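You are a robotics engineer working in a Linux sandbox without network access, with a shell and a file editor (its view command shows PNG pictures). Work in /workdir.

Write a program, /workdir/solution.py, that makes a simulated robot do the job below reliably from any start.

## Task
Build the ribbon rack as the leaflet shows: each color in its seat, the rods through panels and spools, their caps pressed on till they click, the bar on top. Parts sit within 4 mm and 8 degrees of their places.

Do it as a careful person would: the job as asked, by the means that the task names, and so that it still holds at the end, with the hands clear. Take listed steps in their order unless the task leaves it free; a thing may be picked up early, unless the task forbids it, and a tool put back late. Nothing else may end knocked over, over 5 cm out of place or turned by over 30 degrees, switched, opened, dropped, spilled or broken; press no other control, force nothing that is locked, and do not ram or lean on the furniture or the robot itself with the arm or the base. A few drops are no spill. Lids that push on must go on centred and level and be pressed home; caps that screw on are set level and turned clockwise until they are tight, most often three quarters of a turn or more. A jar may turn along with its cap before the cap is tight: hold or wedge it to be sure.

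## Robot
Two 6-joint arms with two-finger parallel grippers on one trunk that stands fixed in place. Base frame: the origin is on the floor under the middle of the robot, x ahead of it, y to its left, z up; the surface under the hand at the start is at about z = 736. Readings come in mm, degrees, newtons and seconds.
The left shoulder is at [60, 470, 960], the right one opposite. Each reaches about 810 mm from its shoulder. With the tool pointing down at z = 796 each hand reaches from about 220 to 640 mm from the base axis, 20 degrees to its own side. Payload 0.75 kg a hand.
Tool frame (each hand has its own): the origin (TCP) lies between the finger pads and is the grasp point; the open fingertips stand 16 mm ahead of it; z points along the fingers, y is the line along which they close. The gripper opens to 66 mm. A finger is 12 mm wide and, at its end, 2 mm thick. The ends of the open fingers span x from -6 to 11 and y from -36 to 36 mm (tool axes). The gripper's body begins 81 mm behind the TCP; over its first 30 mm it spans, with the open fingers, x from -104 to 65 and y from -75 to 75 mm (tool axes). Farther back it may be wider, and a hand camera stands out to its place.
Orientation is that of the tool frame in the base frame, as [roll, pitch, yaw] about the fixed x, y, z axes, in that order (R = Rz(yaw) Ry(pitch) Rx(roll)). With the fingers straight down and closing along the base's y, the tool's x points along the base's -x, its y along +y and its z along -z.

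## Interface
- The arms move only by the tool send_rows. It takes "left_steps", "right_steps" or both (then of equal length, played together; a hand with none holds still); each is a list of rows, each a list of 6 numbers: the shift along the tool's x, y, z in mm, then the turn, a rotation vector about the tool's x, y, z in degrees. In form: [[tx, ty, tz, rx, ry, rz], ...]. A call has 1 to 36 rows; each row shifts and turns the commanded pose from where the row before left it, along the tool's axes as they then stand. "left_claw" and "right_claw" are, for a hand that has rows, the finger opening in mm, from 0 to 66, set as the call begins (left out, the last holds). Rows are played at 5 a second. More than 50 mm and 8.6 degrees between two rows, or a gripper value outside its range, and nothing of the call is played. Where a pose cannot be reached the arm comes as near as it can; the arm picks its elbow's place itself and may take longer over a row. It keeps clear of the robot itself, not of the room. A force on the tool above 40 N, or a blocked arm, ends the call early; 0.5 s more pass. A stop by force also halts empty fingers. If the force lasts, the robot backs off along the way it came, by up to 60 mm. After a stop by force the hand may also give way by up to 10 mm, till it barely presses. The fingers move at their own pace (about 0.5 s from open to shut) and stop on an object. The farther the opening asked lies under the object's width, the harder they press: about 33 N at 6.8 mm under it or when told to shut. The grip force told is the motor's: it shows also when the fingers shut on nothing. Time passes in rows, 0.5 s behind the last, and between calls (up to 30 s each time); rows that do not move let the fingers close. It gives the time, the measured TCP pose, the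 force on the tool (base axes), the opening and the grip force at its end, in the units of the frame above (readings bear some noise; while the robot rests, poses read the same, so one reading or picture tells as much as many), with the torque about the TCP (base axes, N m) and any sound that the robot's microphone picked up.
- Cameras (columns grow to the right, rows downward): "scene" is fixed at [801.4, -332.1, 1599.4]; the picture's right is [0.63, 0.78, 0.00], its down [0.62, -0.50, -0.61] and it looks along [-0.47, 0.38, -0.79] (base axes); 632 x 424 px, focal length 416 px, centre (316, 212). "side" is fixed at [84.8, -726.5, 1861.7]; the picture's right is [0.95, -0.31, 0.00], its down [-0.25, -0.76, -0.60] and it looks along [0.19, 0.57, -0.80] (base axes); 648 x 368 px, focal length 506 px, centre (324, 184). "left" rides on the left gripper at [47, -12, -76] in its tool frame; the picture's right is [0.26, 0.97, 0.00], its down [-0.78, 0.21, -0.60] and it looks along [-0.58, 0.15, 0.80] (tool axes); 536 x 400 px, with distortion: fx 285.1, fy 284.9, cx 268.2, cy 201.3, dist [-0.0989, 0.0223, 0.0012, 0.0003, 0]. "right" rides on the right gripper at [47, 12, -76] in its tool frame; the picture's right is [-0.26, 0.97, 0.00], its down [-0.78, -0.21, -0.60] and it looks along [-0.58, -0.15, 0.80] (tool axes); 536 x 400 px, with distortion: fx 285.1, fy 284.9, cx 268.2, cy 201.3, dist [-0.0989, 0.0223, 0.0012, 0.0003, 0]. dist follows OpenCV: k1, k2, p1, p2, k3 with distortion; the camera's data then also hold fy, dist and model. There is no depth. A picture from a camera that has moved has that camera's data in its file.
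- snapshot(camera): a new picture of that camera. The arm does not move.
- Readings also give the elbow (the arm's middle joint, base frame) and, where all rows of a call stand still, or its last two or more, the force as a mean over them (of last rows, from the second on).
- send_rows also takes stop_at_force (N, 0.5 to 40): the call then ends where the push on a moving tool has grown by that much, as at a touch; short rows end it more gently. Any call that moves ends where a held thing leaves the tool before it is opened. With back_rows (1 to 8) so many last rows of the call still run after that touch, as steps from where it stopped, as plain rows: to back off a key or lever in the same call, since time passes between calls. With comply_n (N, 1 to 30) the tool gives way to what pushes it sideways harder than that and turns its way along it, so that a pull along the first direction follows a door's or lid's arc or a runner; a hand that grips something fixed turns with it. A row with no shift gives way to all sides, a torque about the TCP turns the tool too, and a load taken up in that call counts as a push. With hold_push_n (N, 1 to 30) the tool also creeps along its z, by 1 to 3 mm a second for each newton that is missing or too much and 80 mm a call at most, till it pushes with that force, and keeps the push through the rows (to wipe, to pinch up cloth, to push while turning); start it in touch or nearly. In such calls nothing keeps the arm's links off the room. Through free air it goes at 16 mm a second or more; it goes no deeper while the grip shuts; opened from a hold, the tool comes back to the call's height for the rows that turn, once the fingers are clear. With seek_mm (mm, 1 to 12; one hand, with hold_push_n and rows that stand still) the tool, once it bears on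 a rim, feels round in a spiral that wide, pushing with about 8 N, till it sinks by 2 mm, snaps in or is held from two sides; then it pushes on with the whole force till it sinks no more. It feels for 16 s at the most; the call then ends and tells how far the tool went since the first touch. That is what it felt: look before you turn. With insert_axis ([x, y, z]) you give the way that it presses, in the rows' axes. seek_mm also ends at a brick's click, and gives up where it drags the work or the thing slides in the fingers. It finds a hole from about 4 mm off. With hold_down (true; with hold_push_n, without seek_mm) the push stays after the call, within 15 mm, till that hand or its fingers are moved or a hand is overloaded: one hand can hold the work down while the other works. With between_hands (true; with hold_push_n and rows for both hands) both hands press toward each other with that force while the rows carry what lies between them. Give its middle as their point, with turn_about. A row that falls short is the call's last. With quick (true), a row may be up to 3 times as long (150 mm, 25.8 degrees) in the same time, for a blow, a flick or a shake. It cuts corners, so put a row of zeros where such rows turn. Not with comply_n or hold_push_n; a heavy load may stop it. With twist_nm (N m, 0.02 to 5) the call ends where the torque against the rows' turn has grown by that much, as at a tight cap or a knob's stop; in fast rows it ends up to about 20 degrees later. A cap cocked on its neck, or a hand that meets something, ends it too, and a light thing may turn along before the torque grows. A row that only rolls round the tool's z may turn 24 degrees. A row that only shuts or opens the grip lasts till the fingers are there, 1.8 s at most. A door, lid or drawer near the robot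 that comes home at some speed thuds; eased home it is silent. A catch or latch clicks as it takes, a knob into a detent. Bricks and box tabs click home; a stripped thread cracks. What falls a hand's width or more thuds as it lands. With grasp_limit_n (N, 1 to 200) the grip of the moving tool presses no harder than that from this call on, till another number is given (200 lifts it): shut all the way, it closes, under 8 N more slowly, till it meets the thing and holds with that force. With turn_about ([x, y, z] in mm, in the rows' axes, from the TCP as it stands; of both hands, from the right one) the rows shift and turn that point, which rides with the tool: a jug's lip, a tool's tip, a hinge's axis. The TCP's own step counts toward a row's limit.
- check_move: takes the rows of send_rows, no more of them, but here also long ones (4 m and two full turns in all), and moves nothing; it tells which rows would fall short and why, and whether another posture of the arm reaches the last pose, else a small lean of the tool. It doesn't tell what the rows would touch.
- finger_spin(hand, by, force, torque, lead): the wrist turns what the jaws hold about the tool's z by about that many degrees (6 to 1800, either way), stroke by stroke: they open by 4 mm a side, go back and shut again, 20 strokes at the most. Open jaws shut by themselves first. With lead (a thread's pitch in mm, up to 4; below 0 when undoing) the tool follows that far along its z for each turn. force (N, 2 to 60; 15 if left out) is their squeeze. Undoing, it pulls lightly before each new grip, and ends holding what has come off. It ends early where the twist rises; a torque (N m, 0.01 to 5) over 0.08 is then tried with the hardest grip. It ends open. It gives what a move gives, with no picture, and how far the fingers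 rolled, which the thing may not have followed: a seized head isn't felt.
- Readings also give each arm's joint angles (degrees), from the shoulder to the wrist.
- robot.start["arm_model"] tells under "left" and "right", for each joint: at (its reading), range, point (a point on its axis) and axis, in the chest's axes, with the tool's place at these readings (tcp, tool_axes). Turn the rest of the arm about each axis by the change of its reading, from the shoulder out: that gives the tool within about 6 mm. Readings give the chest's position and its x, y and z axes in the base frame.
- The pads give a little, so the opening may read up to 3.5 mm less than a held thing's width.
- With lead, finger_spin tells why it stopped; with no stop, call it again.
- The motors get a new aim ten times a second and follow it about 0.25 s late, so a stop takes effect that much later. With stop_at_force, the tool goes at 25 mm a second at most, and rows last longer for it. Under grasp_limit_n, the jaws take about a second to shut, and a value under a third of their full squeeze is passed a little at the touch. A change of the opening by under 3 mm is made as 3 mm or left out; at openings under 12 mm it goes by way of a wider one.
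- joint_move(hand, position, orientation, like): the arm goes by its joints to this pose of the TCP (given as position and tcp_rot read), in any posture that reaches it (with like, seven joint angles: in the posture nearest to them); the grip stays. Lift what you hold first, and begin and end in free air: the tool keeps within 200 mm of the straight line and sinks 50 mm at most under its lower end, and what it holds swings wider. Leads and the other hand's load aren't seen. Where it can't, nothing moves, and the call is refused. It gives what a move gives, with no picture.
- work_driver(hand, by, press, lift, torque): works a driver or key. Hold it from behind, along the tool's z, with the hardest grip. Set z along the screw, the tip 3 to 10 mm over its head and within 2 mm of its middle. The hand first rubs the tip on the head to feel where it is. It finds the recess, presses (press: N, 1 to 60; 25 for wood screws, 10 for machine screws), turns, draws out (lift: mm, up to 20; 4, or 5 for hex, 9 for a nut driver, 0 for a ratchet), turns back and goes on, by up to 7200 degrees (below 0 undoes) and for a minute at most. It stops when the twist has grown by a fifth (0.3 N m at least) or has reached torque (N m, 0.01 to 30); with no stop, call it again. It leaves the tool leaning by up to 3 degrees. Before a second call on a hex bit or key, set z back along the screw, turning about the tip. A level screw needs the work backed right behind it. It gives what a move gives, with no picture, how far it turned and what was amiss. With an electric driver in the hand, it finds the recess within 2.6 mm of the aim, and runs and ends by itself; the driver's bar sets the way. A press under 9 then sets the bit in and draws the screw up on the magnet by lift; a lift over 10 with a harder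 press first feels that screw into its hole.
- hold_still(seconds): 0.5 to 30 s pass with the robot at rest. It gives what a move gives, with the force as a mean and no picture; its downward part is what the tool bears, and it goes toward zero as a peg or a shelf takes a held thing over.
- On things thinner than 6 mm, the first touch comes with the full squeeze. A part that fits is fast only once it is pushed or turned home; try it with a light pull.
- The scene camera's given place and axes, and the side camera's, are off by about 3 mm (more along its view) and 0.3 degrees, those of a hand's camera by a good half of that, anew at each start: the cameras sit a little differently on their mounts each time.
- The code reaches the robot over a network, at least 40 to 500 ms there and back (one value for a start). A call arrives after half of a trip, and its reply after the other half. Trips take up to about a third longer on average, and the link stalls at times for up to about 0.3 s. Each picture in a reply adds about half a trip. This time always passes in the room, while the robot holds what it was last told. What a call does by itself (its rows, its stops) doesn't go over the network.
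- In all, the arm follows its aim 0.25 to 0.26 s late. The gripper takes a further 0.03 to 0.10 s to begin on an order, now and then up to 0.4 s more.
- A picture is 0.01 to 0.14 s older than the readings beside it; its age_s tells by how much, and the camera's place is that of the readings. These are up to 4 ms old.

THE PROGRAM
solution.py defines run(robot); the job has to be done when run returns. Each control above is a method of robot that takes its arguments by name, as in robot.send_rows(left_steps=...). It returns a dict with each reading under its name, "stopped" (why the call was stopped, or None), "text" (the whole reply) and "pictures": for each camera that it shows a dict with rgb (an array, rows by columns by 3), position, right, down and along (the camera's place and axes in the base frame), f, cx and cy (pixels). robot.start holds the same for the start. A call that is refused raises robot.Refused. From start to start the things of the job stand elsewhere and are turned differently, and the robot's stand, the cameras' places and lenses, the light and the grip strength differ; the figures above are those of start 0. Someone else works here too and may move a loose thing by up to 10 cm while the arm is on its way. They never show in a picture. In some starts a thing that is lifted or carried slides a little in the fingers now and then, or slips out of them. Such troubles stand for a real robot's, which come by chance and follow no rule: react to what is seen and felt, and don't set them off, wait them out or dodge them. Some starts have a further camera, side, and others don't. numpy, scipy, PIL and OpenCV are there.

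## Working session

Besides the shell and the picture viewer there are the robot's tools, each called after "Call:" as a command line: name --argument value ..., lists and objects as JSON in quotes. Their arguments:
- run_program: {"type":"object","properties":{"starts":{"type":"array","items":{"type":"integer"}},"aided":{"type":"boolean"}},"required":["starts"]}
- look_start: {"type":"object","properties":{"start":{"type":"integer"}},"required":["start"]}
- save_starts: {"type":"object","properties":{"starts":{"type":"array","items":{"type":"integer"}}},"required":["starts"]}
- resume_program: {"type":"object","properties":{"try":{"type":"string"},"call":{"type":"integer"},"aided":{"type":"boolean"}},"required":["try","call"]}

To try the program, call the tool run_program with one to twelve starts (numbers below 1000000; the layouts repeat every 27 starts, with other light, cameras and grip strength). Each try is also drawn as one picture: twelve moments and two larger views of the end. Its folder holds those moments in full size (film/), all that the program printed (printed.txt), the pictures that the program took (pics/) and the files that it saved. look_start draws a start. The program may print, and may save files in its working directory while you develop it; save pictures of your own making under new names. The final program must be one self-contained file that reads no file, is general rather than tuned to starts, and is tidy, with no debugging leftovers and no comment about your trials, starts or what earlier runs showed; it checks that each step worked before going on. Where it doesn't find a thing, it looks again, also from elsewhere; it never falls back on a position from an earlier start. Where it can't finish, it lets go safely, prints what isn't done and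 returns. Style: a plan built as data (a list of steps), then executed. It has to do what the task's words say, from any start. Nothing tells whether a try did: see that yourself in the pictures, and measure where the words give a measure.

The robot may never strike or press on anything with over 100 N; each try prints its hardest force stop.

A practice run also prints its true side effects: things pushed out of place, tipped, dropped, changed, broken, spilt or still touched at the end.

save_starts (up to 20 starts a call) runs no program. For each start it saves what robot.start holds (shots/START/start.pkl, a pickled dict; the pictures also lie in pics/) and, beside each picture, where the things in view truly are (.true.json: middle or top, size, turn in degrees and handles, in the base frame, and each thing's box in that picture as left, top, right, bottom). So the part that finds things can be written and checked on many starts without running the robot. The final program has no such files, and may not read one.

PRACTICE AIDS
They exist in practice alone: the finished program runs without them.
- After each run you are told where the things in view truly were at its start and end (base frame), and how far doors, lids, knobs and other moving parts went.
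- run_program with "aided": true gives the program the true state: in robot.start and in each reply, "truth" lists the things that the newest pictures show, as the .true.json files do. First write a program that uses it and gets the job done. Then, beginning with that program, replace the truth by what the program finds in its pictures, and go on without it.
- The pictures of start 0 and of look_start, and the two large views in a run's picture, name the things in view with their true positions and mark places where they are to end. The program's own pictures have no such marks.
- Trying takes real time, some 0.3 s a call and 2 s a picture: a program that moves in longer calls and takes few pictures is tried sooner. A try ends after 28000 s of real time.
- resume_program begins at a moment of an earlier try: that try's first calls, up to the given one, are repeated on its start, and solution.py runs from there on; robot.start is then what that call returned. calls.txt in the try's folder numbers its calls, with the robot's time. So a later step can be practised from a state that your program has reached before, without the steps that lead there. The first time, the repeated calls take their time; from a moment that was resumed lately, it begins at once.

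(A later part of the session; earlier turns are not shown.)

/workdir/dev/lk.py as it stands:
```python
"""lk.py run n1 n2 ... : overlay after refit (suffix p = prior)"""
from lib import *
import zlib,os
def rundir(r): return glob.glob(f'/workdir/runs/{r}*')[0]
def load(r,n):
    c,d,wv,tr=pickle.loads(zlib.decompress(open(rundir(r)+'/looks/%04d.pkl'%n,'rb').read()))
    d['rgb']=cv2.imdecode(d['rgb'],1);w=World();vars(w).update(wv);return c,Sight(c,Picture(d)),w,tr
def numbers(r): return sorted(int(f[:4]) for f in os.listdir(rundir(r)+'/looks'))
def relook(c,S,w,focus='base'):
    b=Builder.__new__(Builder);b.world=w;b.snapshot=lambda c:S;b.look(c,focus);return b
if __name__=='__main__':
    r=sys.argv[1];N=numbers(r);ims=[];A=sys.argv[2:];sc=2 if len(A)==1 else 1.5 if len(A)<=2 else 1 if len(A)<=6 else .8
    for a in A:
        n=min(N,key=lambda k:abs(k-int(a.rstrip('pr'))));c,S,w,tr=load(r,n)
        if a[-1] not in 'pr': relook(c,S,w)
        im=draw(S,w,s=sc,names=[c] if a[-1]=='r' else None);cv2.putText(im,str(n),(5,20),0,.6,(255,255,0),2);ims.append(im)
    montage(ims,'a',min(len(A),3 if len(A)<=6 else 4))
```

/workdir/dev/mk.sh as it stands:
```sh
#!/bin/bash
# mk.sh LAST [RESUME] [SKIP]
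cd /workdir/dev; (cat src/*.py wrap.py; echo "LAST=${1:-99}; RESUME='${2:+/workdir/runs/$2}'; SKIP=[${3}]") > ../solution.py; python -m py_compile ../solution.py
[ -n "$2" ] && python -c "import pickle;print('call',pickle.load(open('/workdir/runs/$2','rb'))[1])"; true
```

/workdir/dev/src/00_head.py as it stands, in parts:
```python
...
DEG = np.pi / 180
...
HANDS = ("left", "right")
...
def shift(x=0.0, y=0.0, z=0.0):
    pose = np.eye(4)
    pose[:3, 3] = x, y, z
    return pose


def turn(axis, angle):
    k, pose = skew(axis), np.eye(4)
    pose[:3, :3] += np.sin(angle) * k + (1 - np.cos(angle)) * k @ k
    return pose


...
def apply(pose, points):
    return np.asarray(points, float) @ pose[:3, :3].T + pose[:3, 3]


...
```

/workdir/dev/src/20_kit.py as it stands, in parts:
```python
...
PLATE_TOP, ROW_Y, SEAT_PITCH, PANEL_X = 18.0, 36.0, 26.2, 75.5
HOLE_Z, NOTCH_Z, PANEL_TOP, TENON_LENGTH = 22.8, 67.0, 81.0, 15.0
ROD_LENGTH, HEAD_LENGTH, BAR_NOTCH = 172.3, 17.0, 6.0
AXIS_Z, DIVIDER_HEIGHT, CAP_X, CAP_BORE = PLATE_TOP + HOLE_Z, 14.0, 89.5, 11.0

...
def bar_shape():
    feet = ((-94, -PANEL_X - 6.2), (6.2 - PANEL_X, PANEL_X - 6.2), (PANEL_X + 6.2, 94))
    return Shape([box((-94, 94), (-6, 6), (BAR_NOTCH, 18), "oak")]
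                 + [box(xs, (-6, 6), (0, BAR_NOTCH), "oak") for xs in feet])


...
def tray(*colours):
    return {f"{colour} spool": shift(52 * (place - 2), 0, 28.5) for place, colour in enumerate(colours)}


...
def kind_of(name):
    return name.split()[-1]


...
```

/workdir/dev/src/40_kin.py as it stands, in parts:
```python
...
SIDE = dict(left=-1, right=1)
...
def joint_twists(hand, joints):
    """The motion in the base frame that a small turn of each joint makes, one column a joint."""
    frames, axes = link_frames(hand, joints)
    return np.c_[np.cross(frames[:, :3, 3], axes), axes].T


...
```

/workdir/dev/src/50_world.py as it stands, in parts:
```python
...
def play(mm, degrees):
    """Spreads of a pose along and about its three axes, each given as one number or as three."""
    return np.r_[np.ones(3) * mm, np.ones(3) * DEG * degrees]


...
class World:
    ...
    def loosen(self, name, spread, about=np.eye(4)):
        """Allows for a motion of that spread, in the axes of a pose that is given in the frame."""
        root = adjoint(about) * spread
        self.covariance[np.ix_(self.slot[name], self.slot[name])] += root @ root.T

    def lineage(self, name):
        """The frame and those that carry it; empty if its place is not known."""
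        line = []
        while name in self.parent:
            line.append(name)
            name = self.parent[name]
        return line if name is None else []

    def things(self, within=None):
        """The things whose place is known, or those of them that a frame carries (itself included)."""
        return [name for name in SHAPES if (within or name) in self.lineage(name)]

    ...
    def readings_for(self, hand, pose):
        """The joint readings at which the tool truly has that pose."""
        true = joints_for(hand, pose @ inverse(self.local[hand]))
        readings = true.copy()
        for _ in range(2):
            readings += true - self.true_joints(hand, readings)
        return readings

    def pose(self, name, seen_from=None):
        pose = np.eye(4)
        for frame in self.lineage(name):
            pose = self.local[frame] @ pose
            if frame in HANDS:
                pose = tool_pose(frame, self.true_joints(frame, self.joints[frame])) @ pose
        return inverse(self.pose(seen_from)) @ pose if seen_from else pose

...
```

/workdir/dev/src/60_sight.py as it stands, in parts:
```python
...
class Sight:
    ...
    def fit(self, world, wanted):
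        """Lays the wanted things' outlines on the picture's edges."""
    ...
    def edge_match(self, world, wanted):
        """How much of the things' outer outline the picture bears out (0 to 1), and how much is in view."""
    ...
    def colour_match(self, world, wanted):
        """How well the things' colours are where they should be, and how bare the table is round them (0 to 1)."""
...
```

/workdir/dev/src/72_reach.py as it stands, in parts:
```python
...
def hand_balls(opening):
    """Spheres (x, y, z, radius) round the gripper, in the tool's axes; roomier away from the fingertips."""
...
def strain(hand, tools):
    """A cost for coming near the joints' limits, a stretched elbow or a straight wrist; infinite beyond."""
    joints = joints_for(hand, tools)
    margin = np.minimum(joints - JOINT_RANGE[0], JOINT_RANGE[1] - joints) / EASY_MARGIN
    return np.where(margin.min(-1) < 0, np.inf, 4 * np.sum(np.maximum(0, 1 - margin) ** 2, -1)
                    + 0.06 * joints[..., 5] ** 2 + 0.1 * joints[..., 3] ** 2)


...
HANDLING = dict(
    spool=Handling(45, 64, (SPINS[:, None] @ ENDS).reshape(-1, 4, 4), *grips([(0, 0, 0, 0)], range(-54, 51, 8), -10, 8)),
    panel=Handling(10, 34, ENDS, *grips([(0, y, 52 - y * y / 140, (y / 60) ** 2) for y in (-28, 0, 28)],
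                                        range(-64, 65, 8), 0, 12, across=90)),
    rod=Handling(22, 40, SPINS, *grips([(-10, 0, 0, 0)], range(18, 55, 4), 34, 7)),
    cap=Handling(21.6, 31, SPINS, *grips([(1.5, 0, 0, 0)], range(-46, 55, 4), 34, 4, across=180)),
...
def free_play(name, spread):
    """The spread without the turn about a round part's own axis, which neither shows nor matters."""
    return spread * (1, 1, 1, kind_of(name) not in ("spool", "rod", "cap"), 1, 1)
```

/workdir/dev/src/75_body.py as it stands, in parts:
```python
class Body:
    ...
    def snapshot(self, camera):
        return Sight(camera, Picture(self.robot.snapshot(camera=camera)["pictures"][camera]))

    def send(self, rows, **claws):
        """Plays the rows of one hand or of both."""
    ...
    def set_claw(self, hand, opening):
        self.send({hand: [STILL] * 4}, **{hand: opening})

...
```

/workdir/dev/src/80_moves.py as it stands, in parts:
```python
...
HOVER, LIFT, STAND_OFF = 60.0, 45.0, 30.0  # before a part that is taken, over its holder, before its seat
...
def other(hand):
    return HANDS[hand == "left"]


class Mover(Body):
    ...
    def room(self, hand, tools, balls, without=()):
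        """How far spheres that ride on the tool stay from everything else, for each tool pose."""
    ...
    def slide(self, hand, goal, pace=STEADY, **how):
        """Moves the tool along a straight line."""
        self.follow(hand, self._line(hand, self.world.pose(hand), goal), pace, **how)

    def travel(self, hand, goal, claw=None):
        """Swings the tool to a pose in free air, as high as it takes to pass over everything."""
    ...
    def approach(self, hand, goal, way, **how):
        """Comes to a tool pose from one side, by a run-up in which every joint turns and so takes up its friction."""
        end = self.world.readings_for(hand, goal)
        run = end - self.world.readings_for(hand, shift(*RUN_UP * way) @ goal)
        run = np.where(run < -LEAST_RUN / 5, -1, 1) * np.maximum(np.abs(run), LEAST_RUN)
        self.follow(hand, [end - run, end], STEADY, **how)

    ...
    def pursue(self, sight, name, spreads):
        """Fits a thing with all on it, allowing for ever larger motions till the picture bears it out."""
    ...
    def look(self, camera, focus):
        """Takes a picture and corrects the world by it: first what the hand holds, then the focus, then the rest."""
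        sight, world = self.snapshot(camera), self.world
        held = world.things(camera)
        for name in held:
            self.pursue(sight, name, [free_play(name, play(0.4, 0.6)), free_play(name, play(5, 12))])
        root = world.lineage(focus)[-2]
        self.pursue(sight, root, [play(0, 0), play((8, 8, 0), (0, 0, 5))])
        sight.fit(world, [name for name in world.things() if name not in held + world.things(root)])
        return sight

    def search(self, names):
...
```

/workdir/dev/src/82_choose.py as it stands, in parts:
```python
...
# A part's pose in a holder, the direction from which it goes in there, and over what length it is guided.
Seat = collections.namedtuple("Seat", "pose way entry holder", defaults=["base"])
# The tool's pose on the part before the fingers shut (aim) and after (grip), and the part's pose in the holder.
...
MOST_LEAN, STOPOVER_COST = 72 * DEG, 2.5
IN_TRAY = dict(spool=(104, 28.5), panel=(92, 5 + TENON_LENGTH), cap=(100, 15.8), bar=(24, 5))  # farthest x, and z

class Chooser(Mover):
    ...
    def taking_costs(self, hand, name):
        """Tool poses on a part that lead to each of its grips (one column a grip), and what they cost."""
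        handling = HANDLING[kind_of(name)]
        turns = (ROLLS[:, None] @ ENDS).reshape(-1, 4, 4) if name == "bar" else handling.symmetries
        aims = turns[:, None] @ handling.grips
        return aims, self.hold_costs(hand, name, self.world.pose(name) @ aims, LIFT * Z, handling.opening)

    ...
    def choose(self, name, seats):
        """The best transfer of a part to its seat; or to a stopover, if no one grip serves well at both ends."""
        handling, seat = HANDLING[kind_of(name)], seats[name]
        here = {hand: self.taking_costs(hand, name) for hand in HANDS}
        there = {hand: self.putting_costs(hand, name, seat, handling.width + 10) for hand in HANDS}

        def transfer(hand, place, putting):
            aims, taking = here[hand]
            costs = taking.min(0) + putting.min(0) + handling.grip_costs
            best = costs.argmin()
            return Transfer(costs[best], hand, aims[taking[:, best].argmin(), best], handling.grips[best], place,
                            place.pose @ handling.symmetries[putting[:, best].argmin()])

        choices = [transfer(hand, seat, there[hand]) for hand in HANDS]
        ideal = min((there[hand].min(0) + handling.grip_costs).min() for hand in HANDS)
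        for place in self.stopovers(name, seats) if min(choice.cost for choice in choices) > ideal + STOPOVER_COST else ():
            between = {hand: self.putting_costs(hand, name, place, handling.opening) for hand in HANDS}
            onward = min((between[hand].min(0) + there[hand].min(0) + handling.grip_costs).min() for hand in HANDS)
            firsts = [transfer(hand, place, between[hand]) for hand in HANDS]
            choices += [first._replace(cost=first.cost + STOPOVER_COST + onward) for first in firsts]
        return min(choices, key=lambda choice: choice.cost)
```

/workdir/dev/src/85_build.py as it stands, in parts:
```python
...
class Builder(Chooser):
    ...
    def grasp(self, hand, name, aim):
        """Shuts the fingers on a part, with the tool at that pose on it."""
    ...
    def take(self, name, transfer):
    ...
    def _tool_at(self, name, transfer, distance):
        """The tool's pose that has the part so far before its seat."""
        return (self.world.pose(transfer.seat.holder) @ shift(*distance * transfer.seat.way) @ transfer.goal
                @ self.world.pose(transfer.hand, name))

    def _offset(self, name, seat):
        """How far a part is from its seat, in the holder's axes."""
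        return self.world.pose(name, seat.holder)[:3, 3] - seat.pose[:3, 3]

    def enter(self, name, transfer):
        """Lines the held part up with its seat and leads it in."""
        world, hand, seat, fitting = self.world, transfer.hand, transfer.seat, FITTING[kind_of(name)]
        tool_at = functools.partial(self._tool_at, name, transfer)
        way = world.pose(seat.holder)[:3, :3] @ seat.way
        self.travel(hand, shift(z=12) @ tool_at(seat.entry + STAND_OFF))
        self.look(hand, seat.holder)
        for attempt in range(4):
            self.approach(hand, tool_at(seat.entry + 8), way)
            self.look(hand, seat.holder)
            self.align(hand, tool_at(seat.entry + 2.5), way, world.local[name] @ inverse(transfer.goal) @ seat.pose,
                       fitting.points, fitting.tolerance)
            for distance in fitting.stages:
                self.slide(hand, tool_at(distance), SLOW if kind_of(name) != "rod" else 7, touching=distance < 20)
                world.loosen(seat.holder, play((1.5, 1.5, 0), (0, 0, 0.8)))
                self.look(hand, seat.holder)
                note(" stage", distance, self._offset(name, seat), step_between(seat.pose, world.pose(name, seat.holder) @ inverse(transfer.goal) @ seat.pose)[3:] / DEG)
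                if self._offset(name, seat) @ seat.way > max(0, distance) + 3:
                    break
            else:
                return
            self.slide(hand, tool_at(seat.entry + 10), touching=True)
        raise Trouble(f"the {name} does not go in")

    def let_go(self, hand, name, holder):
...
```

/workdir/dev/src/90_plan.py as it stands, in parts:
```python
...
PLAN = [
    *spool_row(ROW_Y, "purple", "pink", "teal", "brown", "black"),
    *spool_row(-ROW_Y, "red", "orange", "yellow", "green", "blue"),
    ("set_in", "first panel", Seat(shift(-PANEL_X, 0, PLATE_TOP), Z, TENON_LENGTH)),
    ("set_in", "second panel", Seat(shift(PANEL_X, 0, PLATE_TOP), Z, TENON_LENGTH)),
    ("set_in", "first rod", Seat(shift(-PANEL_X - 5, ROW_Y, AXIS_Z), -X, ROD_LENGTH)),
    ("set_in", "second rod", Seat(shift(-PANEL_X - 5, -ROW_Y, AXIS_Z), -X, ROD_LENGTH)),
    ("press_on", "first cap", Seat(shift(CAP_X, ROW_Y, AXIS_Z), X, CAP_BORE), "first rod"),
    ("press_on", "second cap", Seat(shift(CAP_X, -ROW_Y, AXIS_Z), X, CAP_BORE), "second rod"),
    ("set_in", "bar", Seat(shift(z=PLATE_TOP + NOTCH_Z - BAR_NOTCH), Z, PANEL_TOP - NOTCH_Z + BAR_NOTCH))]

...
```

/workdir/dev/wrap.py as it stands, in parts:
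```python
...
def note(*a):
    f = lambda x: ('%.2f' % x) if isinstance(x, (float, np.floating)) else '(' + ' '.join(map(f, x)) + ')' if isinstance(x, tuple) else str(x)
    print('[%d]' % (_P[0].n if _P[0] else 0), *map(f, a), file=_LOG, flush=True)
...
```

View /workdir/v/a.png

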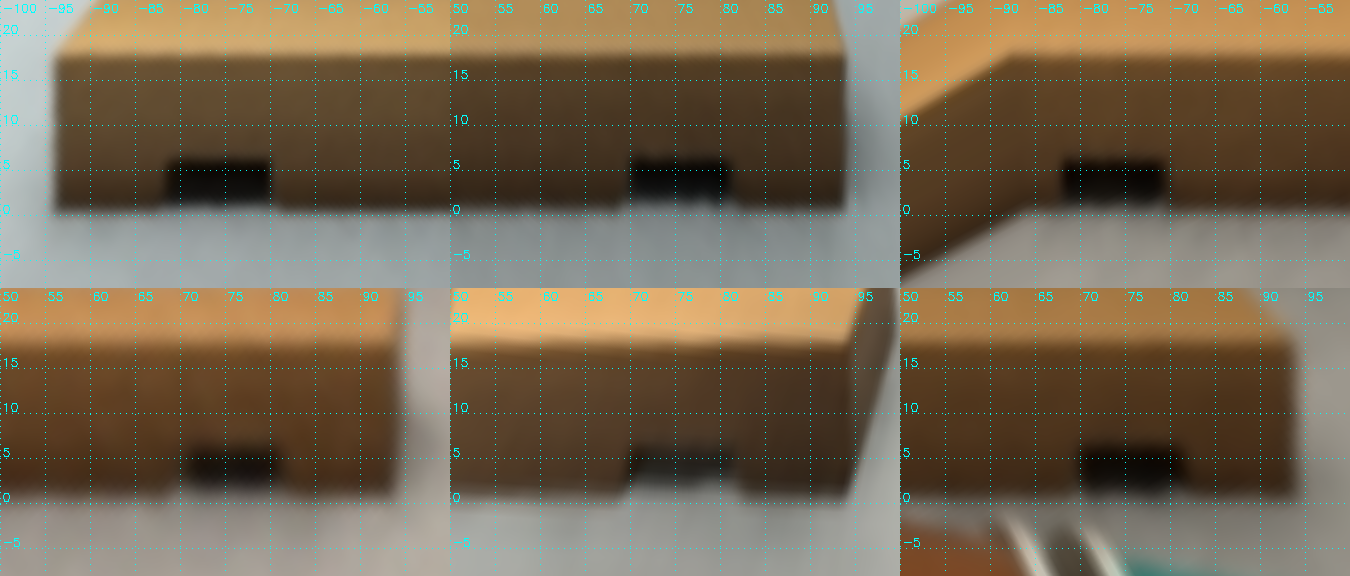

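```bash
cd /workdir/dev; export OMP_NUM_THREADS=1 OPENBLAS_NUM_THREADS=1
python - <<'E'
def sub(p,*prs):
    s=open('src/'+p).read()
    for a,b in prs:
        assert a in s,(p,a);s=s.replace(a,b)
    open('src/'+p,'w').write(s)
sub('20_kit.py',('feet = ((-94, -PANEL_X - 6.2), (6.2 - PANEL_X, PANEL_X - 6.2), (PANEL_X + 6.2, 94))','feet = ((-94, -PANEL_X - 5.8), (5.8 - PANEL_X, PANEL_X - 5.8), (PANEL_X + 5.8, 94))'),
 ('shift(52 * (place - 2), 0, 28.5)','shift(2 * SEAT_PITCH * (place - 2), 0, 28.5)'))
sub('82_choose.py',('IN_TRAY = dict(spool=(104, 28.5), panel=(92, 5 + TENON_LENGTH), cap=(100, 15.8), bar=(24, 5))  # farthest x, and z',
 'IN_TRAY = dict(spool=(4 * SEAT_PITCH, 28.5), panel=(4 * SEAT_PITCH, 12.5 + TENON_LENGTH),\n               cap=(4 * SEAT_PITCH, 15.8), bar=(SEAT_PITCH, 12.5))  # farthest x, and z'))
sub('80_moves.py',('''        held = world.things(camera)
        for name in held:
            self.pursue(sight, name, [free_play(name, play(0.4, 0.6)), free_play(name, play(5, 12))])
        root = world.lineage(focus)[-2]
        self.pursue(sight, root, [play(0, 0), play((8, 8, 0), (0, 0, 5))])
        sight.fit(world, [name for name in world.things() if name not in held + world.things(root)])
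        return sight
''','''        held, root = world.things("left") + world.things("right"), world.lineage(focus)[-2]
        for name in sorted([root, *held], key=lambda name: world.parent[name] != camera):
            self.pursue(sight, name, [play(0, 0), play((8, 8, 0), (0, 0, 5))] if name == root else
                        [free_play(name, play(0.15, 0.2)), free_play(name, play(5, 12))])
        sight.fit(world, [name for name in world.things() if name not in held + world.things(root)])
        return sight

    def watch(self, hand, point):
        """Brings an empty hand to where its camera has a good view of a point. False if there is no such place."""
        views = np.array(list(itertools.product(range(-60, 61, 15), range(5, 56, 10), range(130, 260, 30))))
        tools = np.array([shift(*point) @ turn(Z, (90 * SIDE[hand] + side) * DEG) @ turn(Y, np.pi - lean * DEG)
                          @ shift(0.35 * distance, 0, -distance) for side, lean, distance in views])
        costs = strain(hand, tools) + np.sum(((views - (0, 35, 130)) / (50, 30, 100)) ** 2, 1)
        costs[self.room(hand, tools, hand_balls(66)) < 35] = np.inf
        note("watch", views[costs.argmin()], costs.min())
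        if np.isfinite(costs.min()):
            self.travel(hand, tools[costs.argmin()], claw=66)
        return np.isfinite(costs.min())
'''))
sub('85_build.py',('''        self.look(hand, seat.holder)
        for attempt in range(4):
            self.approach(hand, tool_at(seat.entry + 8), way)
            self.look(hand, seat.holder)
''','''        cameras = [hand]
        if kind_of(name) in ("panel", "bar") and self.watch(other(hand), world.pose(name)[:3, 3] - 20 * Z):
            cameras.insert(0, other(hand))

        def look():
            for camera in cameras:
                self.look(camera, seat.holder)

        look()
        for attempt in range(4):
            self.approach(hand, tool_at(seat.entry + 8), way)
            look()
'''),('''                self.look(hand, seat.holder)
                note(" stage"''','''                world.loosen(name, free_play(name, play(0.4, 0.8)))
                look()
                note(" stage"'''))
E
cat > sub.py <<'E'
def sub(p,*prs):
    s=open('/workdir/dev/src/'+p).read()
    for a,b in prs:
        assert a in s,(p,a);s=s.replace(a,b)
    open('/workdir/dev/src/'+p,'w').write(s)
def between(p,a,b,new):
    s=open('/workdir/dev/src/'+p).read();i=s.index(a);j=s.index(b,i) if b else len(s)
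    open('/workdir/dev/src/'+p,'w').write(s[:i]+new+s[j:])
E
./mk.sh 13 018_start0/ck10.pkl
```

```text
call 236
```

Call:
resume_program --try "018_start0" --call 236 --aided true

```text
start 0: the program ran to its end; ended at 642 s after 149 calls; force stops 0; side effects: none; picture: runs/019_start0/film.png
truly, at the start (base frame, mm): oak rack base middle [413.0, 69.0, 751.0], turned -98.0 degrees; red ribbon spool middle [322.0, 280.0, 764.0], turned -179.0 degrees; orange ribbon spool middle [342.0, -208.0, 764.0], turned -178.0 degrees; yellow ribbon spool middle [321.0, 384.0, 764.0], turned -179.0 degrees; green ribbon spool middle [339.0, -104.0, 764.0], turned -178.0 degrees; blue ribbon spool middle [345.0, -312.0, 764.0], turned -178.0 degrees; purple ribbon spool middle [322.0, 228.0, 764.0], turned -179.0 degrees; pink ribbon spool middle [344.0, -260.0, 764.0], turned -178.0 degrees; teal ribbon spool middle [320.0, 436.0, 764.0], turned -179.0 degrees; brown ribbon spool middle [341.0, -156.0, 764.0], turned -178.0 degrees; black ribbon spool middle [321.0, 332.0, 764.0], turned -179.0 degrees; white end panel middle [454.0, -156.0, 788.0], turned -70.0 degrees; white end panel middle [471.0, -203.0, 788.0], turned -70.0 degrees; wooden rod middle [460.0, 340.0, 755.0], turned -168.0 degrees; wooden rod middle [511.0, 351.0, 755.0], turned -168.0 degrees; oak tie bar middle [545.0, -4.0, 744.0], turned -74.0 degrees
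truly, at the end (base frame, mm): oak rack base middle [413.0, 69.0, 751.0], turned -97.0 degrees; red ribbon spool middle [384.0, 126.0, 777.0], turned 172.0 degrees; orange ribbon spool middle [380.0, 100.0, 777.0], turned -8.0 degrees; yellow ribbon spool middle [378.0, 74.0, 777.0], turned -7.0 degrees; green ribbon spool middle [374.0, 47.0, 777.0], turned -7.0 degrees; blue ribbon spool middle [371.0, 21.0, 777.0], turned -7.0 degrees; purple ribbon spool middle [456.0, 116.0, 777.0], turned -7.0 degrees; pink ribbon spool middle [452.0, 91.0, 777.0], turned -7.0 degrees; teal ribbon spool middle [448.0, 65.0, 777.0], turned -7.0 degrees; brown ribbon spool middle [446.0, 39.0, 777.0], turned -7.0 degrees; black ribbon spool middle [442.0, 12.0, 777.0], turned -7.0 degrees; white end panel middle [422.0, 144.0, 788.0], turned -97.0 degrees; white end panel middle [403.0, -6.0, 788.0], turned -97.0 degrees; wooden rod middle [378.0, 80.0, 776.0], turned 173.0 degrees; wooden rod middle [450.0, 70.0, 776.0], turned 173.0 degrees; oak tie bar middle [545.0, -4.0, 744.0], turned -74.0 degrees
```

```bash
cd /workdir/runs; grep -v "  mv\|pursue" 019_start0/log.txt | cut -c1-150; grep pursue 019_start0/log.txt | grep rod | cut -c1-120 | head -24
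```

```text
[236] STEP 10 set_in ['first panel'] real 470 t 416.30
[236] choice 3.34 right base [75.5  0.  18. ]
[241]   align [2.14 0.63 0.69] [-2.14  0.63 -0.69]
[242]   align [1.39 0.37 1.02] [-1.39 -0.37  1.02]
[243] grasp first panel 8.90 33.30
[245] in hand [ 0.09  0.08 -0.54 -0.32  0.42 -0.23]
[246] watch [  0  35 190] 0.55
[253]   align [0.99 0.69 0.8 ] [0.78 0.69 0.71]
[254]   align [0.18 0.4  1.49] [ 0.03 -0.4  -1.44]
[257]  stage 9 [-0.35  0.1   8.86] [-0.25  0.32 -0.2 ]
[260]  stage -1 [-0.71  0.47  1.63] [0.04 0.36 0.26]
[264] seated first panel [-0.49  0.14  1.05] (0.85 0.86) (0.69 0.99)
[264] choice 0.45 left base [-75.5   0.   18. ]
[270]   align [0.83 0.87 1.06] [ 0.83 -0.87 -1.06]
[271] grasp first panel 8.90 32.70
[273] in hand [-0.32  0.91 -1.19 -0.91  0.27  0.22]
[274] watch [  0  45 160] 0.44
[281]   align [0.12 0.8  0.56] [-0.04  0.8  -0.51]
[282]   align [0.74 0.63 0.61] [0.66 0.63 0.53]
[283]   align [1.29 0.29 0.34] [ 1.29 -0.29 -0.31]
[284]   align [0.97 0.18 1.12] [ 0.95 -0.18 -1.1 ]
[285]   align [0.65 0.4  0.52] [-0.62 -0.4  -0.5 ]
[288]  stage 9 [ 0.24 -1.    9.15] [-0.18 -0.19 -0.23]
[291]  stage -1 [ 0.48 -0.    1.19] [-0.35 -0.03  0.09]
[295] seated first panel [0.11 0.04 0.94] (0.70 0.82) (0.75 1.00)
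[295] STEP 11 set_in ['second panel'] real 618 t 507.60
[295] choice 0.40 right base [75.5  0.  18. ]
[301]   align [1.69 0.68 0.71] [-1.69  0.68 -0.71]
[302]   align [0.91 0.16 0.88] [ 0.91 -0.16  0.88]
[303] grasp second panel 8.90 32.90
[305] in hand [ 0.14  0.67 -0.68 -0.77  0.35  0.  ]
[306] watch [  0  35 190] 0.55
[313]   align [0.56 0.27 0.01] [-0.55 -0.27 -0.01]
[314]   align [1.41 0.7  0.2 ] [-1.28  0.7   0.12]
[315]   align [0.13 0.53 0.88] [-0.08 -0.53  0.88]
[318]  stage 9 [0.3  0.3  9.35] [ 0.2  -0.16  0.16]
[321]  stage -1 [-0.64  0.39  0.78] [ 0.11  0.06 -0.04]
[325] seated second panel [-0.4   0.39  0.7 ] (0.80 0.84) (0.71 1.00)
[325] STEP 12 set_in ['first rod'] real 690 t 554.80
[325] choice 1.51 left base [-80.5  36.   40.8]
[331]   align [0.3  0.67 0.26] [-0.3  -0.67  0.26]
[332] grasp first rod 20.10 33.40
[334] in hand [ 0.12  0.29 -0.5   0.   -0.21  0.55]
[339]   align [0.91 1.94 0.56] [-0.91  1.94  0.56]
[340]   align [0.02 0.78 0.37] [-0.02  0.78 -0.37]
[342]  stage 155 [-154.39    0.99   -0.  ] [ 0.39 -0.05 -0.25]
[344]  stage 110 [-109.62    1.05   -2.35] [ 0.01 -0.08  0.17]
[346]  stage 65 [-65.38  -1.29   0.21] [0.02 0.03 0.32]
[348]  stage 28 [-28.19   0.39  -0.68] [-0.12  0.25 -0.22]
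[350]  stage 8 [-8.06  0.97  0.05] [-0.05  0.65 -0.14]
[352]  stage -0.50 [-1.23  0.48 -0.64] [ 0.01  0.69 -0.07]
[356] seated first rod [-0.95  0.54 -1.13] (0.89 0.60) (0.93 0.00)
[356] STEP 13 set_in ['second rod'] real 782 t 602.20
[356] choice 1.61 left base [-80.5 -36.   40.8]
[361]   align [0.21 0.67 0.97] [ 0.21 -0.67  0.97]
[362] grasp second rod 20.10 33.00
[364] in hand [ 1.13  0.48  0.1   0.   -0.04  0.09]
[369]   align [0.54 0.72 0.61] [ 0.54 -0.72  0.61]
[371]  stage 155 [-155.14    0.14    0.96] [ 0.17  0.03 -0.04]
[373]  stage 110 [-109.78    0.8    -1.91] [-0.01  0.03 -0.15]
[375]  stage 65 [-65.89  -0.13  -0.84] [ 0.33  0.26 -0.4 ]
[377]  stage 28 [-27.28  -0.55   0.19] [-0.1  -0.02  0.24]
[379]  stage 8 [-8.86 -1.04 -0.7 ] [0.   0.43 0.62]
[381]  stage -0.50 [-0.73 -0.84 -0.75] [-0.44  0.52 -0.06]
[385] seated second rod [-1.02  0.23 -1.52] (0.91 0.60) (0.83 0.00)
[385] END real 865
[334]    pursue first rod [0.61] 0.96 [ 0.14  0.29 -0.52  0.   -0.21  0.55]
[336]    pursue first rod [0.54] 0.94 [ 0.34  0.21 -0.26  0.    0.02 -0.1 ]
[338]    pursue first rod [0.46 0.38] 0.94 [ 0.08  0.03 -0.03  0.   -0.   -0.02]
[342]    pursue first rod [0.67] 0.86 [ 0.15 -0.02  0.01  0.    0.08 -0.04]
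[344]    pursue first rod [0.61] 0.78 [-0.02 -0.04  0.13  0.    0.08 -0.09]
[346]    pursue first rod [0.65] 0.72 [-0.01 -0.05  0.05  0.    0.15 -0.05]
[348]    pursue first rod [0.6] 0.68 [-0.21  0.03 -0.04  0.    0.11 -0.06]
[350]    pursue first rod [0.55] 0.68 [-0.07 -0.02  0.01 -0.    0.38  0.04]
[352]    pursue first rod [0.64] 0.69 [-0.2  -0.06  0.01 -0.    0.48  0.09]
[364]    pursue second rod [0.59] 0.96 [ 1.15  0.48  0.08 -0.   -0.04  0.09]
[366]    pursue second rod [0.73] 0.95 [ 0.61 -0.01 -0.24 -0.   -0.09  0.07]
[368]    pursue second rod [0.74] 0.96 [ 0.07  0.01 -0.04 -0.   -0.01 -0.01]
[371]    pursue second rod [0.63] 0.89 [-0.02  0.    0.03 -0.    0.05 -0.02]
[373]    pursue second rod [0.71] 0.80 [-0.1  -0.01  0.11 -0.    0.02  0.04]
[375]    pursue second rod [0.71] 0.74 [-0.09 -0.03  0.06 -0.    0.16  0.  ]
[377]    pursue second rod [0.61] 0.69 [-0.17  0.   -0.04 -0.    0.23 -0.05]
[379]    pursue second rod [0.62] 0.68 [-0.11  0.01  0.01 -0.    0.43 -0.04]
[381]    pursue second rod [0.68] 0.69 [-0.13 -0.04 -0.01 -0.    0.38 -0.01]
```

View /workdir/runs/019_start0/film.png

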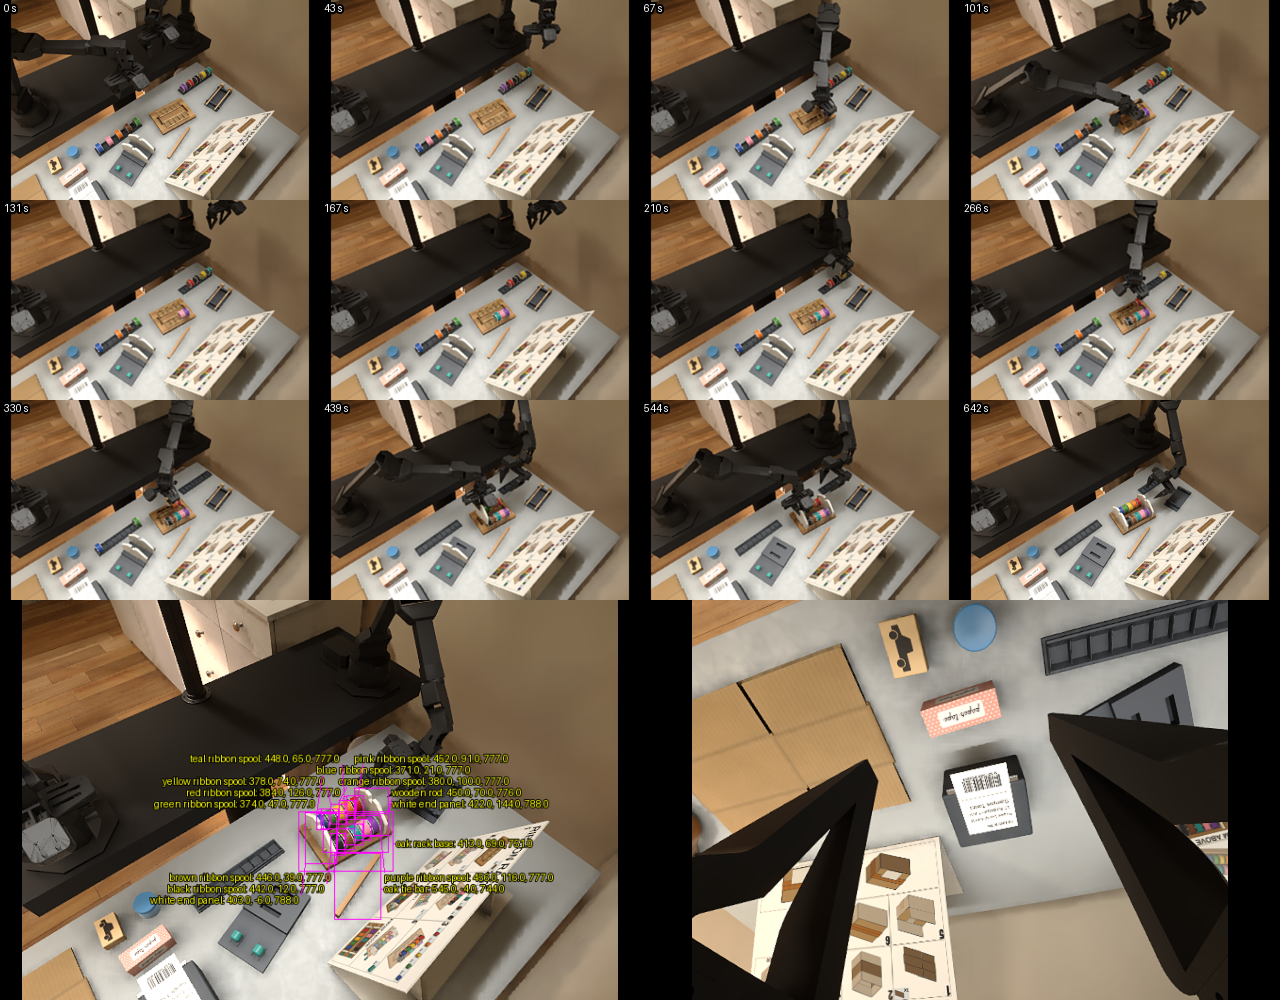

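```bash
cd /workdir/dev; export OMP_NUM_THREADS=1 OPENBLAS_NUM_THREADS=1
python - <<'E'
from sub import *
sub('20_kit.py',('AXIS_Z, DIVIDER_HEIGHT, CAP_X, CAP_BORE = PLATE_TOP + HOLE_Z, 14.0,','PANEL_Z, AXIS_Z, DIVIDER_HEIGHT, CAP_X, CAP_BORE = 18.6, 41.4, 14.0,'))
sub('90_plan.py',('0, PLATE_TOP), Z','0, PANEL_Z), Z'),('z=PLATE_TOP + NOTCH_Z','z=PANEL_Z + NOTCH_Z'),('X, CAP_BORE)','X, CAP_BORE, hands=["right"])'))
sub('82_choose.py',('"pose way entry holder", defaults=["base"])','"pose way entry holder hands", defaults=["base", HANDS])'),
 ('handling.width + 10) for hand in HANDS}','handling.width + 10) for hand in seat.hands}'),
 ('there[hand]) for hand in HANDS]','there[hand]) for hand in there]'),
 ('handling.grip_costs).min() for hand in HANDS)','handling.grip_costs).min() for hand in there)'))
s=open('src/85_build.py').read().rstrip('\n')+'''

    def squeeze(self, starts, ends, way, forces):
        """Takes the hands from some joint readings to others while their push on each other changes evenly."""
        rows = {}
        for hand in HANDS:
            push = -SIDE[hand] * way
            torques = joint_twists(hand, starts[hand]).T @ np.r_[push, np.cross(apply(self.world.pose(hand), 10 * Z), push)]
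            rows[hand] = self.drives[hand].rows(starts[hand], np.linspace(starts[hand], ends[hand], 7)[1:],
                                                np.outer(np.linspace(*forces, 7), torques / 1000))
        self.send(rows)
        for hand in HANDS:
            note("squeeze", forces, hand, self.world.pose(hand, "base")[:3, 3], (ends[hand] - self.world.joints[hand]) / DEG, self.reply[f"{hand}_ft_force"], self.world.opening[hand])

    def press_on(self, name, seat, rod):
        world, seats = self.world, {step[1]: step[2] for step in PLAN}
        transfer = self.choose(name, seats)
        note("choice", transfer.cost, transfer.hand, transfer.seat.holder, transfer.seat.pose[:3, 3])
        self.take(name, transfer)
        aims, costs = self.taking_costs("left", rod)
        self.grasp("left", rod, aims.reshape(-1, 4, 4)[np.argmin(costs + HANDLING["rod"].grip_costs)])
        self.enter(name, transfer)
        way = world.pose("base")[:3, :3] @ seat.way
        starts = dict(world.joints)
        ends = dict(starts, right=world.readings_for("right", self._tool_at(name, transfer, 0)))
        for hand in HANDS:
            note("before", hand, world.pose(hand, "base")[:3, 3])
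        for forces in ((0, 6), (6, 12), (12, 18), (18, 24), (24, 30)):
            self.squeeze(starts, ends, way, forces)
            starts = ends
            clicked = "click" in self.reply["text"]
            self.snapshot("right")
            if clicked:
                break
        self.squeeze(ends, ends, way, (forces[1], 0))
        world.loosen("base", play((3, 3, 0), (0, 0, 2)))
        self.look("right", "base")
        note("pressed", self._offset(name, seat))
        self.set_claw("left", 34)
        sight = self.let_go("right", name, "base")
        self.slide("left", world.pose("left") @ shift(z=-HOVER))
        note("seated", name, self._offset(name, transfer.seat), sight.edge_match(world, [name]), sight.colour_match(world, [name]))


'''
open('src/85_build.py','w').write(s)
E
./mk.sh 16 019_start0/ck14.pkl; tail -3 ../runs/019_start0/calls.txt | cut -c1-200
```

```text
call 385
383 640.5 s send_rows
384 642.1 s send_rows
385 642.2 s snapshot
```

Call:
resume_program --try "019_start0" --call 385 --aided true

```text
start 0: the program ran to its end; ended at 720 s after 48 calls; force stops 1, the hardest at 53 N; side effects: swap label feed is still touched; picture: runs/020_start0/film.png
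truly, at the start (base frame, mm): oak rack base middle [413.0, 69.0, 751.0], turned -98.0 degrees; red ribbon spool middle [322.0, 280.0, 764.0], turned -179.0 degrees; orange ribbon spool middle [342.0, -208.0, 764.0], turned -178.0 degrees; yellow ribbon spool middle [321.0, 384.0, 764.0], turned -179.0 degrees; green ribbon spool middle [339.0, -104.0, 764.0], turned -178.0 degrees; blue ribbon spool middle [345.0, -312.0, 764.0], turned -178.0 degrees; purple ribbon spool middle [322.0, 228.0, 764.0], turned -179.0 degrees; pink ribbon spool middle [344.0, -260.0, 764.0], turned -178.0 degrees; teal ribbon spool middle [320.0, 436.0, 764.0], turned -179.0 degrees; brown ribbon spool middle [341.0, -156.0, 764.0], turned -178.0 degrees; black ribbon spool middle [321.0, 332.0, 764.0], turned -179.0 degrees; white end panel middle [454.0, -156.0, 788.0], turned -70.0 degrees; white end panel middle [471.0, -203.0, 788.0], turned -70.0 degrees; wooden rod middle [460.0, 340.0, 755.0], turned -168.0 degrees; wooden rod middle [511.0, 351.0, 755.0], turned -168.0 degrees; oak tie bar middle [545.0, -4.0, 744.0], turned -74.0 degrees
truly, at the end (base frame, mm): oak rack base middle [421.0, 67.0, 751.0], turned -95.0 degrees; red ribbon spool middle [389.0, 123.0, 777.0], turned 175.0 degrees; orange ribbon spool middle [387.0, 97.0, 777.0], turned -5.0 degrees; yellow ribbon spool middle [386.0, 70.0, 777.0], turned -6.0 degrees; green ribbon spool middle [383.0, 44.0, 777.0], turned 175.0 degrees; blue ribbon spool middle [380.0, 18.0, 776.0], turned -5.0 degrees; purple ribbon spool middle [461.0, 115.0, 777.0], turned 173.0 degrees; pink ribbon spool middle [459.0, 89.0, 777.0], turned -7.0 degrees; teal ribbon spool middle [456.0, 63.0, 777.0], turned -7.0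 degrees; brown ribbon spool middle [454.0, 37.0, 777.0], turned -6.0 degrees; black ribbon spool middle [452.0, 11.0, 776.0], turned -6.0 degrees; white end panel middle [428.0, 141.0, 788.0], turned -96.0 degrees; white end panel middle [413.0, -9.0, 788.0], turned -96.0 degrees; wooden rod middle [385.0, 77.0, 776.0], turned 174.0 degrees; wooden rod middle [456.0, 66.0, 776.0], turned 174.0 degrees; oak tie bar middle [545.0, -4.0, 744.0], turned -74.0 degrees
step 15 0, in send
    raise Trouble(f"a move was cut short: {self.reply['stopped'] or 'out of reach'}")
<run_path>.Trouble: a move was cut short: stopped in row 5 (right hand): the force on the tool passed its limit at 53 N (the readings are from after the stop); the commanded pose is now the measured one
```

```bash
cd /workdir/runs; grep -v "  mv\|pursue" 020_start0/log.txt | cut -c1-220
```

```text
[385] STEP 14 press_on ['first cap'] real 349 t 642.20
[385] choice 1.18 right base [89.5 36.  41.4]
[391]   align [0.61 0.79 0.26] [-0.61  0.79  0.26]
[392] grasp first cap 21.10 32.90
[394] in hand [ 0.1   0.2   0.17 -0.   -0.4   0.56]
[399]   align [0.34 1.58 0.74] [ 0.34  1.58 -0.74]
[400]   align [0.98 0.78 0.86] [-0.98  0.78 -0.86]
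[401] grasp first rod 20.50 33.20
[406]   align [0.44 0.48 0.75] [0.44 0.48 0.75]
[408]  stage 5 [5.25 1.22 0.35] [ 0.21 -0.42  0.33]
[408] before left [-93.44  39.93  48.89]
[408] before right [101.26  40.53  53.71]
[409] squeeze (0 6) left [-91.89  39.65  49.92] [-0.03  0.03 -0.04 -0.5  -0.05  0.3 ] [2.4, 3.6, -0.2] 20.50
[409] squeeze (0 6) right [96.92 41.16 54.31] [ 0.24 -0.02  0.2  -0.06 -0.27 -0.24] [-6.3, -8.6, 2.5] 21.10
[411] squeeze (6 12) left [-92.46  40.79  51.03] [ 0.27  0.06 -0.14 -1.2  -0.06  0.5 ] [2.2, 7.0, 0.6] 20.50
[411] squeeze (6 12) right [96.42 42.13 55.19] [ 0.34  0.01  0.18 -0.48 -0.13 -0.04] [-5.7, -11.1, -0.1] 21.10
[413] squeeze (12 18) left [-92.79  41.73  52.1 ] [ 0.59  0.06 -0.27 -2.12 -0.11  0.6 ] [-1.9, 11.7, 1.1] 20.50
[413] squeeze (12 18) right [96.1  44.35 56.74] [ 0.65  0.02  0.15 -1.44 -0.02  0.06] [-2.2, -10.9, -1.0] 20.90
[415] REPLY None {'heard': 'snap'} ["left joints allow a turn about the tool's z of: [80.0, -260.0]", "right joints allow a turn about the tool's z of: [230.0, -110.0]", 'heard: snap']
[415] squeeze (18 24) left [-92.09  42.55  52.83] [ 0.69  0.05 -0.3  -2.71 -0.03  0.6 ] [-3.8, 16.0, 0.9] 20.50
[415] squeeze (18 24) right [96.11 46.03 57.12] [ 0.77  0.04  0.13 -1.66  0.23 -0.14] [-6.7, -16.1, -0.7] 20.90
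[417] squeeze (24 30) left [-92.35  44.62  54.63] [ 1.02  0.09 -0.33 -3.59  0.03  0.6 ] [-2.7, 18.5, -0.8] 20.50
[417] squeeze (24 30) right [96.08 50.55 59.76] [ 1.2   0.04  0.45 -2.26  0.25  0.26] [-9.1, -23.0, 0.4] 20.90
[419] squeeze (30 0) left [-91.65  42.02  49.34] [ 0.05  0.03 -0.17 -0.9   0.72  0.6 ] [7.2, -3.9, 0.5] 20.30
[419] squeeze (30 0) right [95.17 47.7  57.06] [ 0.55 -0.05  0.71 -0.45  0.45  0.16] [6.5, 4.2, -1.3] 20.90
[420] pressed [-4.73 -1.86  0.69]
[426] seated first cap [-4.97 -0.8  -0.92] (0.17 0.77) (0.93 0.00)
[426] STEP 15 press_on ['second cap'] real 536 t 706.50
[426] choice 1.39 right base [ 89.5 -36.   41.4]
[432]   align [ 1.39  2.92 21.49] [  1.39  -2.92 -21.49]
[433] REPLY stopped in row 5 (right hand): the force on the tool passed its limit at 53 N (the readings are from after the stop); the commanded pose is now the measured one {} ["right joints allow a turn about the tool's
[433] Traceback (most recent call last):
  File "solution.py", line 1563, in run
    getattr(b, action)(*details)
    ~~~~~~~~~~~~~~~~~~^^^^^^^^^^
  File "solution.py", line 1461, in press_on
    self.take(name, transfer)
    ~~~~~~~~~^^^^^^^^^^^^^^^^
  File "solution.py", line 1371, in take
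    self.grasp(hand, name, transfer.aim)
    ~~~~~~~~~~^^^^^^^^^^^^^^^^^^^^^^^^^^
  File "solution.py", line 1362, in grasp
    self.align(hand, world.pose(name) @ aim, way, np.eye(4), [(3, 0, 10)], (1.3, 1, 1.3))
    ~~~~~~~~~~^^^^^^^^^^^^^^^^^^^^^^^^^^^^^^^^^^^^^^^^^^^^^^^^^^^^^^^^^^^^^^^^^^^^^^^^^^^
  File "solution.py", line 1184, in align
    self.approach(hand, wanted, way)
    ~~~~~~~~~~~~~^^^^^^^^^^^^^^^^^^^
  File "solution.py", line 1177, in approach
    self.follow(hand, [end - run, end], STEADY, **how)
    ~~~~~~~~~~~^^^^^^^^^^^^^^^^^^^^^^^^^^^^^^^^^^^^^^^
  File "solution.py", line 1543, in _f
    q0 = self.world.joints[hand]; r = _follow(self, hand, waypoints, pace, *a, **k); q = self.world.joints[hand]
                                      ~~~~~~~^^^^^^^^^^^^^^^^^^^^^^^^^^^^^^^^^^^^^^
  File "solution.py", line 1085, in follow
    self.send({hand: drive.rows(start, paced(hand, [start, *waypoints], pace))},
    ~~~~~~~~~^^^^^^^^^^^^^^^^^^^^^^^^^^^^^^^^^^^^^^^^^^^^^^^^^^^^^^^^^^^^^^^^^^^
              **({} if claw is None else {hand: claw}))
              ^^^^^^^^^^^^^^^^^^^^^^^^^^^^^^^^^^^^^^^^^
  File "solution.py", line 1080, in send
    raise Trouble(f"a move was cut short: {self.reply['stopped'] or 'out of reach'}")
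<run_path>.Trouble: a move was cut short: stopped in row 5 (right hand): the force on the tool passed its limit at 53 N (the readings are from after the stop); the commanded pose is now the measured one

[433] END real 550
```

```bash
cd /workdir/dev; export OMP_NUM_THREADS=1 OPENBLAS_NUM_THREADS=1; python lk.py 020_start0 405 408 414r 418r 425 428 >/dev/null; ls ../runs/020_start0/film; grep -A12 "STEP 15" ../runs/020_start0/log.txt | cut -c1-180
```

```text
00_416s.png
01_439s.png
02_462s.png
03_486s.png
04_516s.png
05_544s.png
06_573s.png
07_606s.png
08_640s.png
09_676s.png
10_715s.png
11_720s.png
[426] STEP 15 press_on ['second cap'] real 536 t 706.50
[426] choice 1.39 right base [ 89.5 -36.   41.4]
[427]   mv l [ 298.7  441.4 1059.6] dq [-13.95 -67.39  39.97 -37.44  15.92  91.32] short [ 0.19  0.29 -0.29  0.19  0.11  0.52] F [4.6, -0.6, 2.4] w 65.90
[428]   mv r [ 485.  -335.   813.9] dq [-29.97  -6.47  17.03  -6.29   8.53 -60.21] short [-0.01 -0.14  0.16 -0.01 -0.27 -0.01] F [-0.5, -0.1, 1.5] w 65.90
[429]    pursue stand [0.82] 0.96 [ 0.57 -0.73 -1.07  0.01 -0.09  0.12]
[430]   mv r [ 478.3 -315.3  782.5] dq [ 2.91  3.22  2.04  2.36 -5.92 -1.39] short [ 0.37  0.46 -0.2   0.09 -0.01  0.11] F [-1.7, -2.7, 9.3] w 31.00
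[431]    pursue stand [0.75] 0.73 [ 0.4  -0.23 -0.56 -0.03 -0.08  0.07]
[432]   mv r [ 481.  -314.3  782.1] dq [ 1.58  2.17  0.21  1.29 -2.22 -0.61] short [ 1.54  2.11  0.21  0.88 -1.44 -1.41] F [-12.4, -8.1, 34.9] w 31.00
[432]   align [ 1.39  2.92 21.49] [  1.39  -2.92 -21.49]
[433] REPLY stopped in row 5 (right hand): the force on the tool passed its limit at 53 N (the readings are from after the stop); the commanded pose is now the measured one {} ["ri
[433] Traceback (most recent call last):
  File "solution.py", line 1563, in run
    getattr(b, action)(*details)
```

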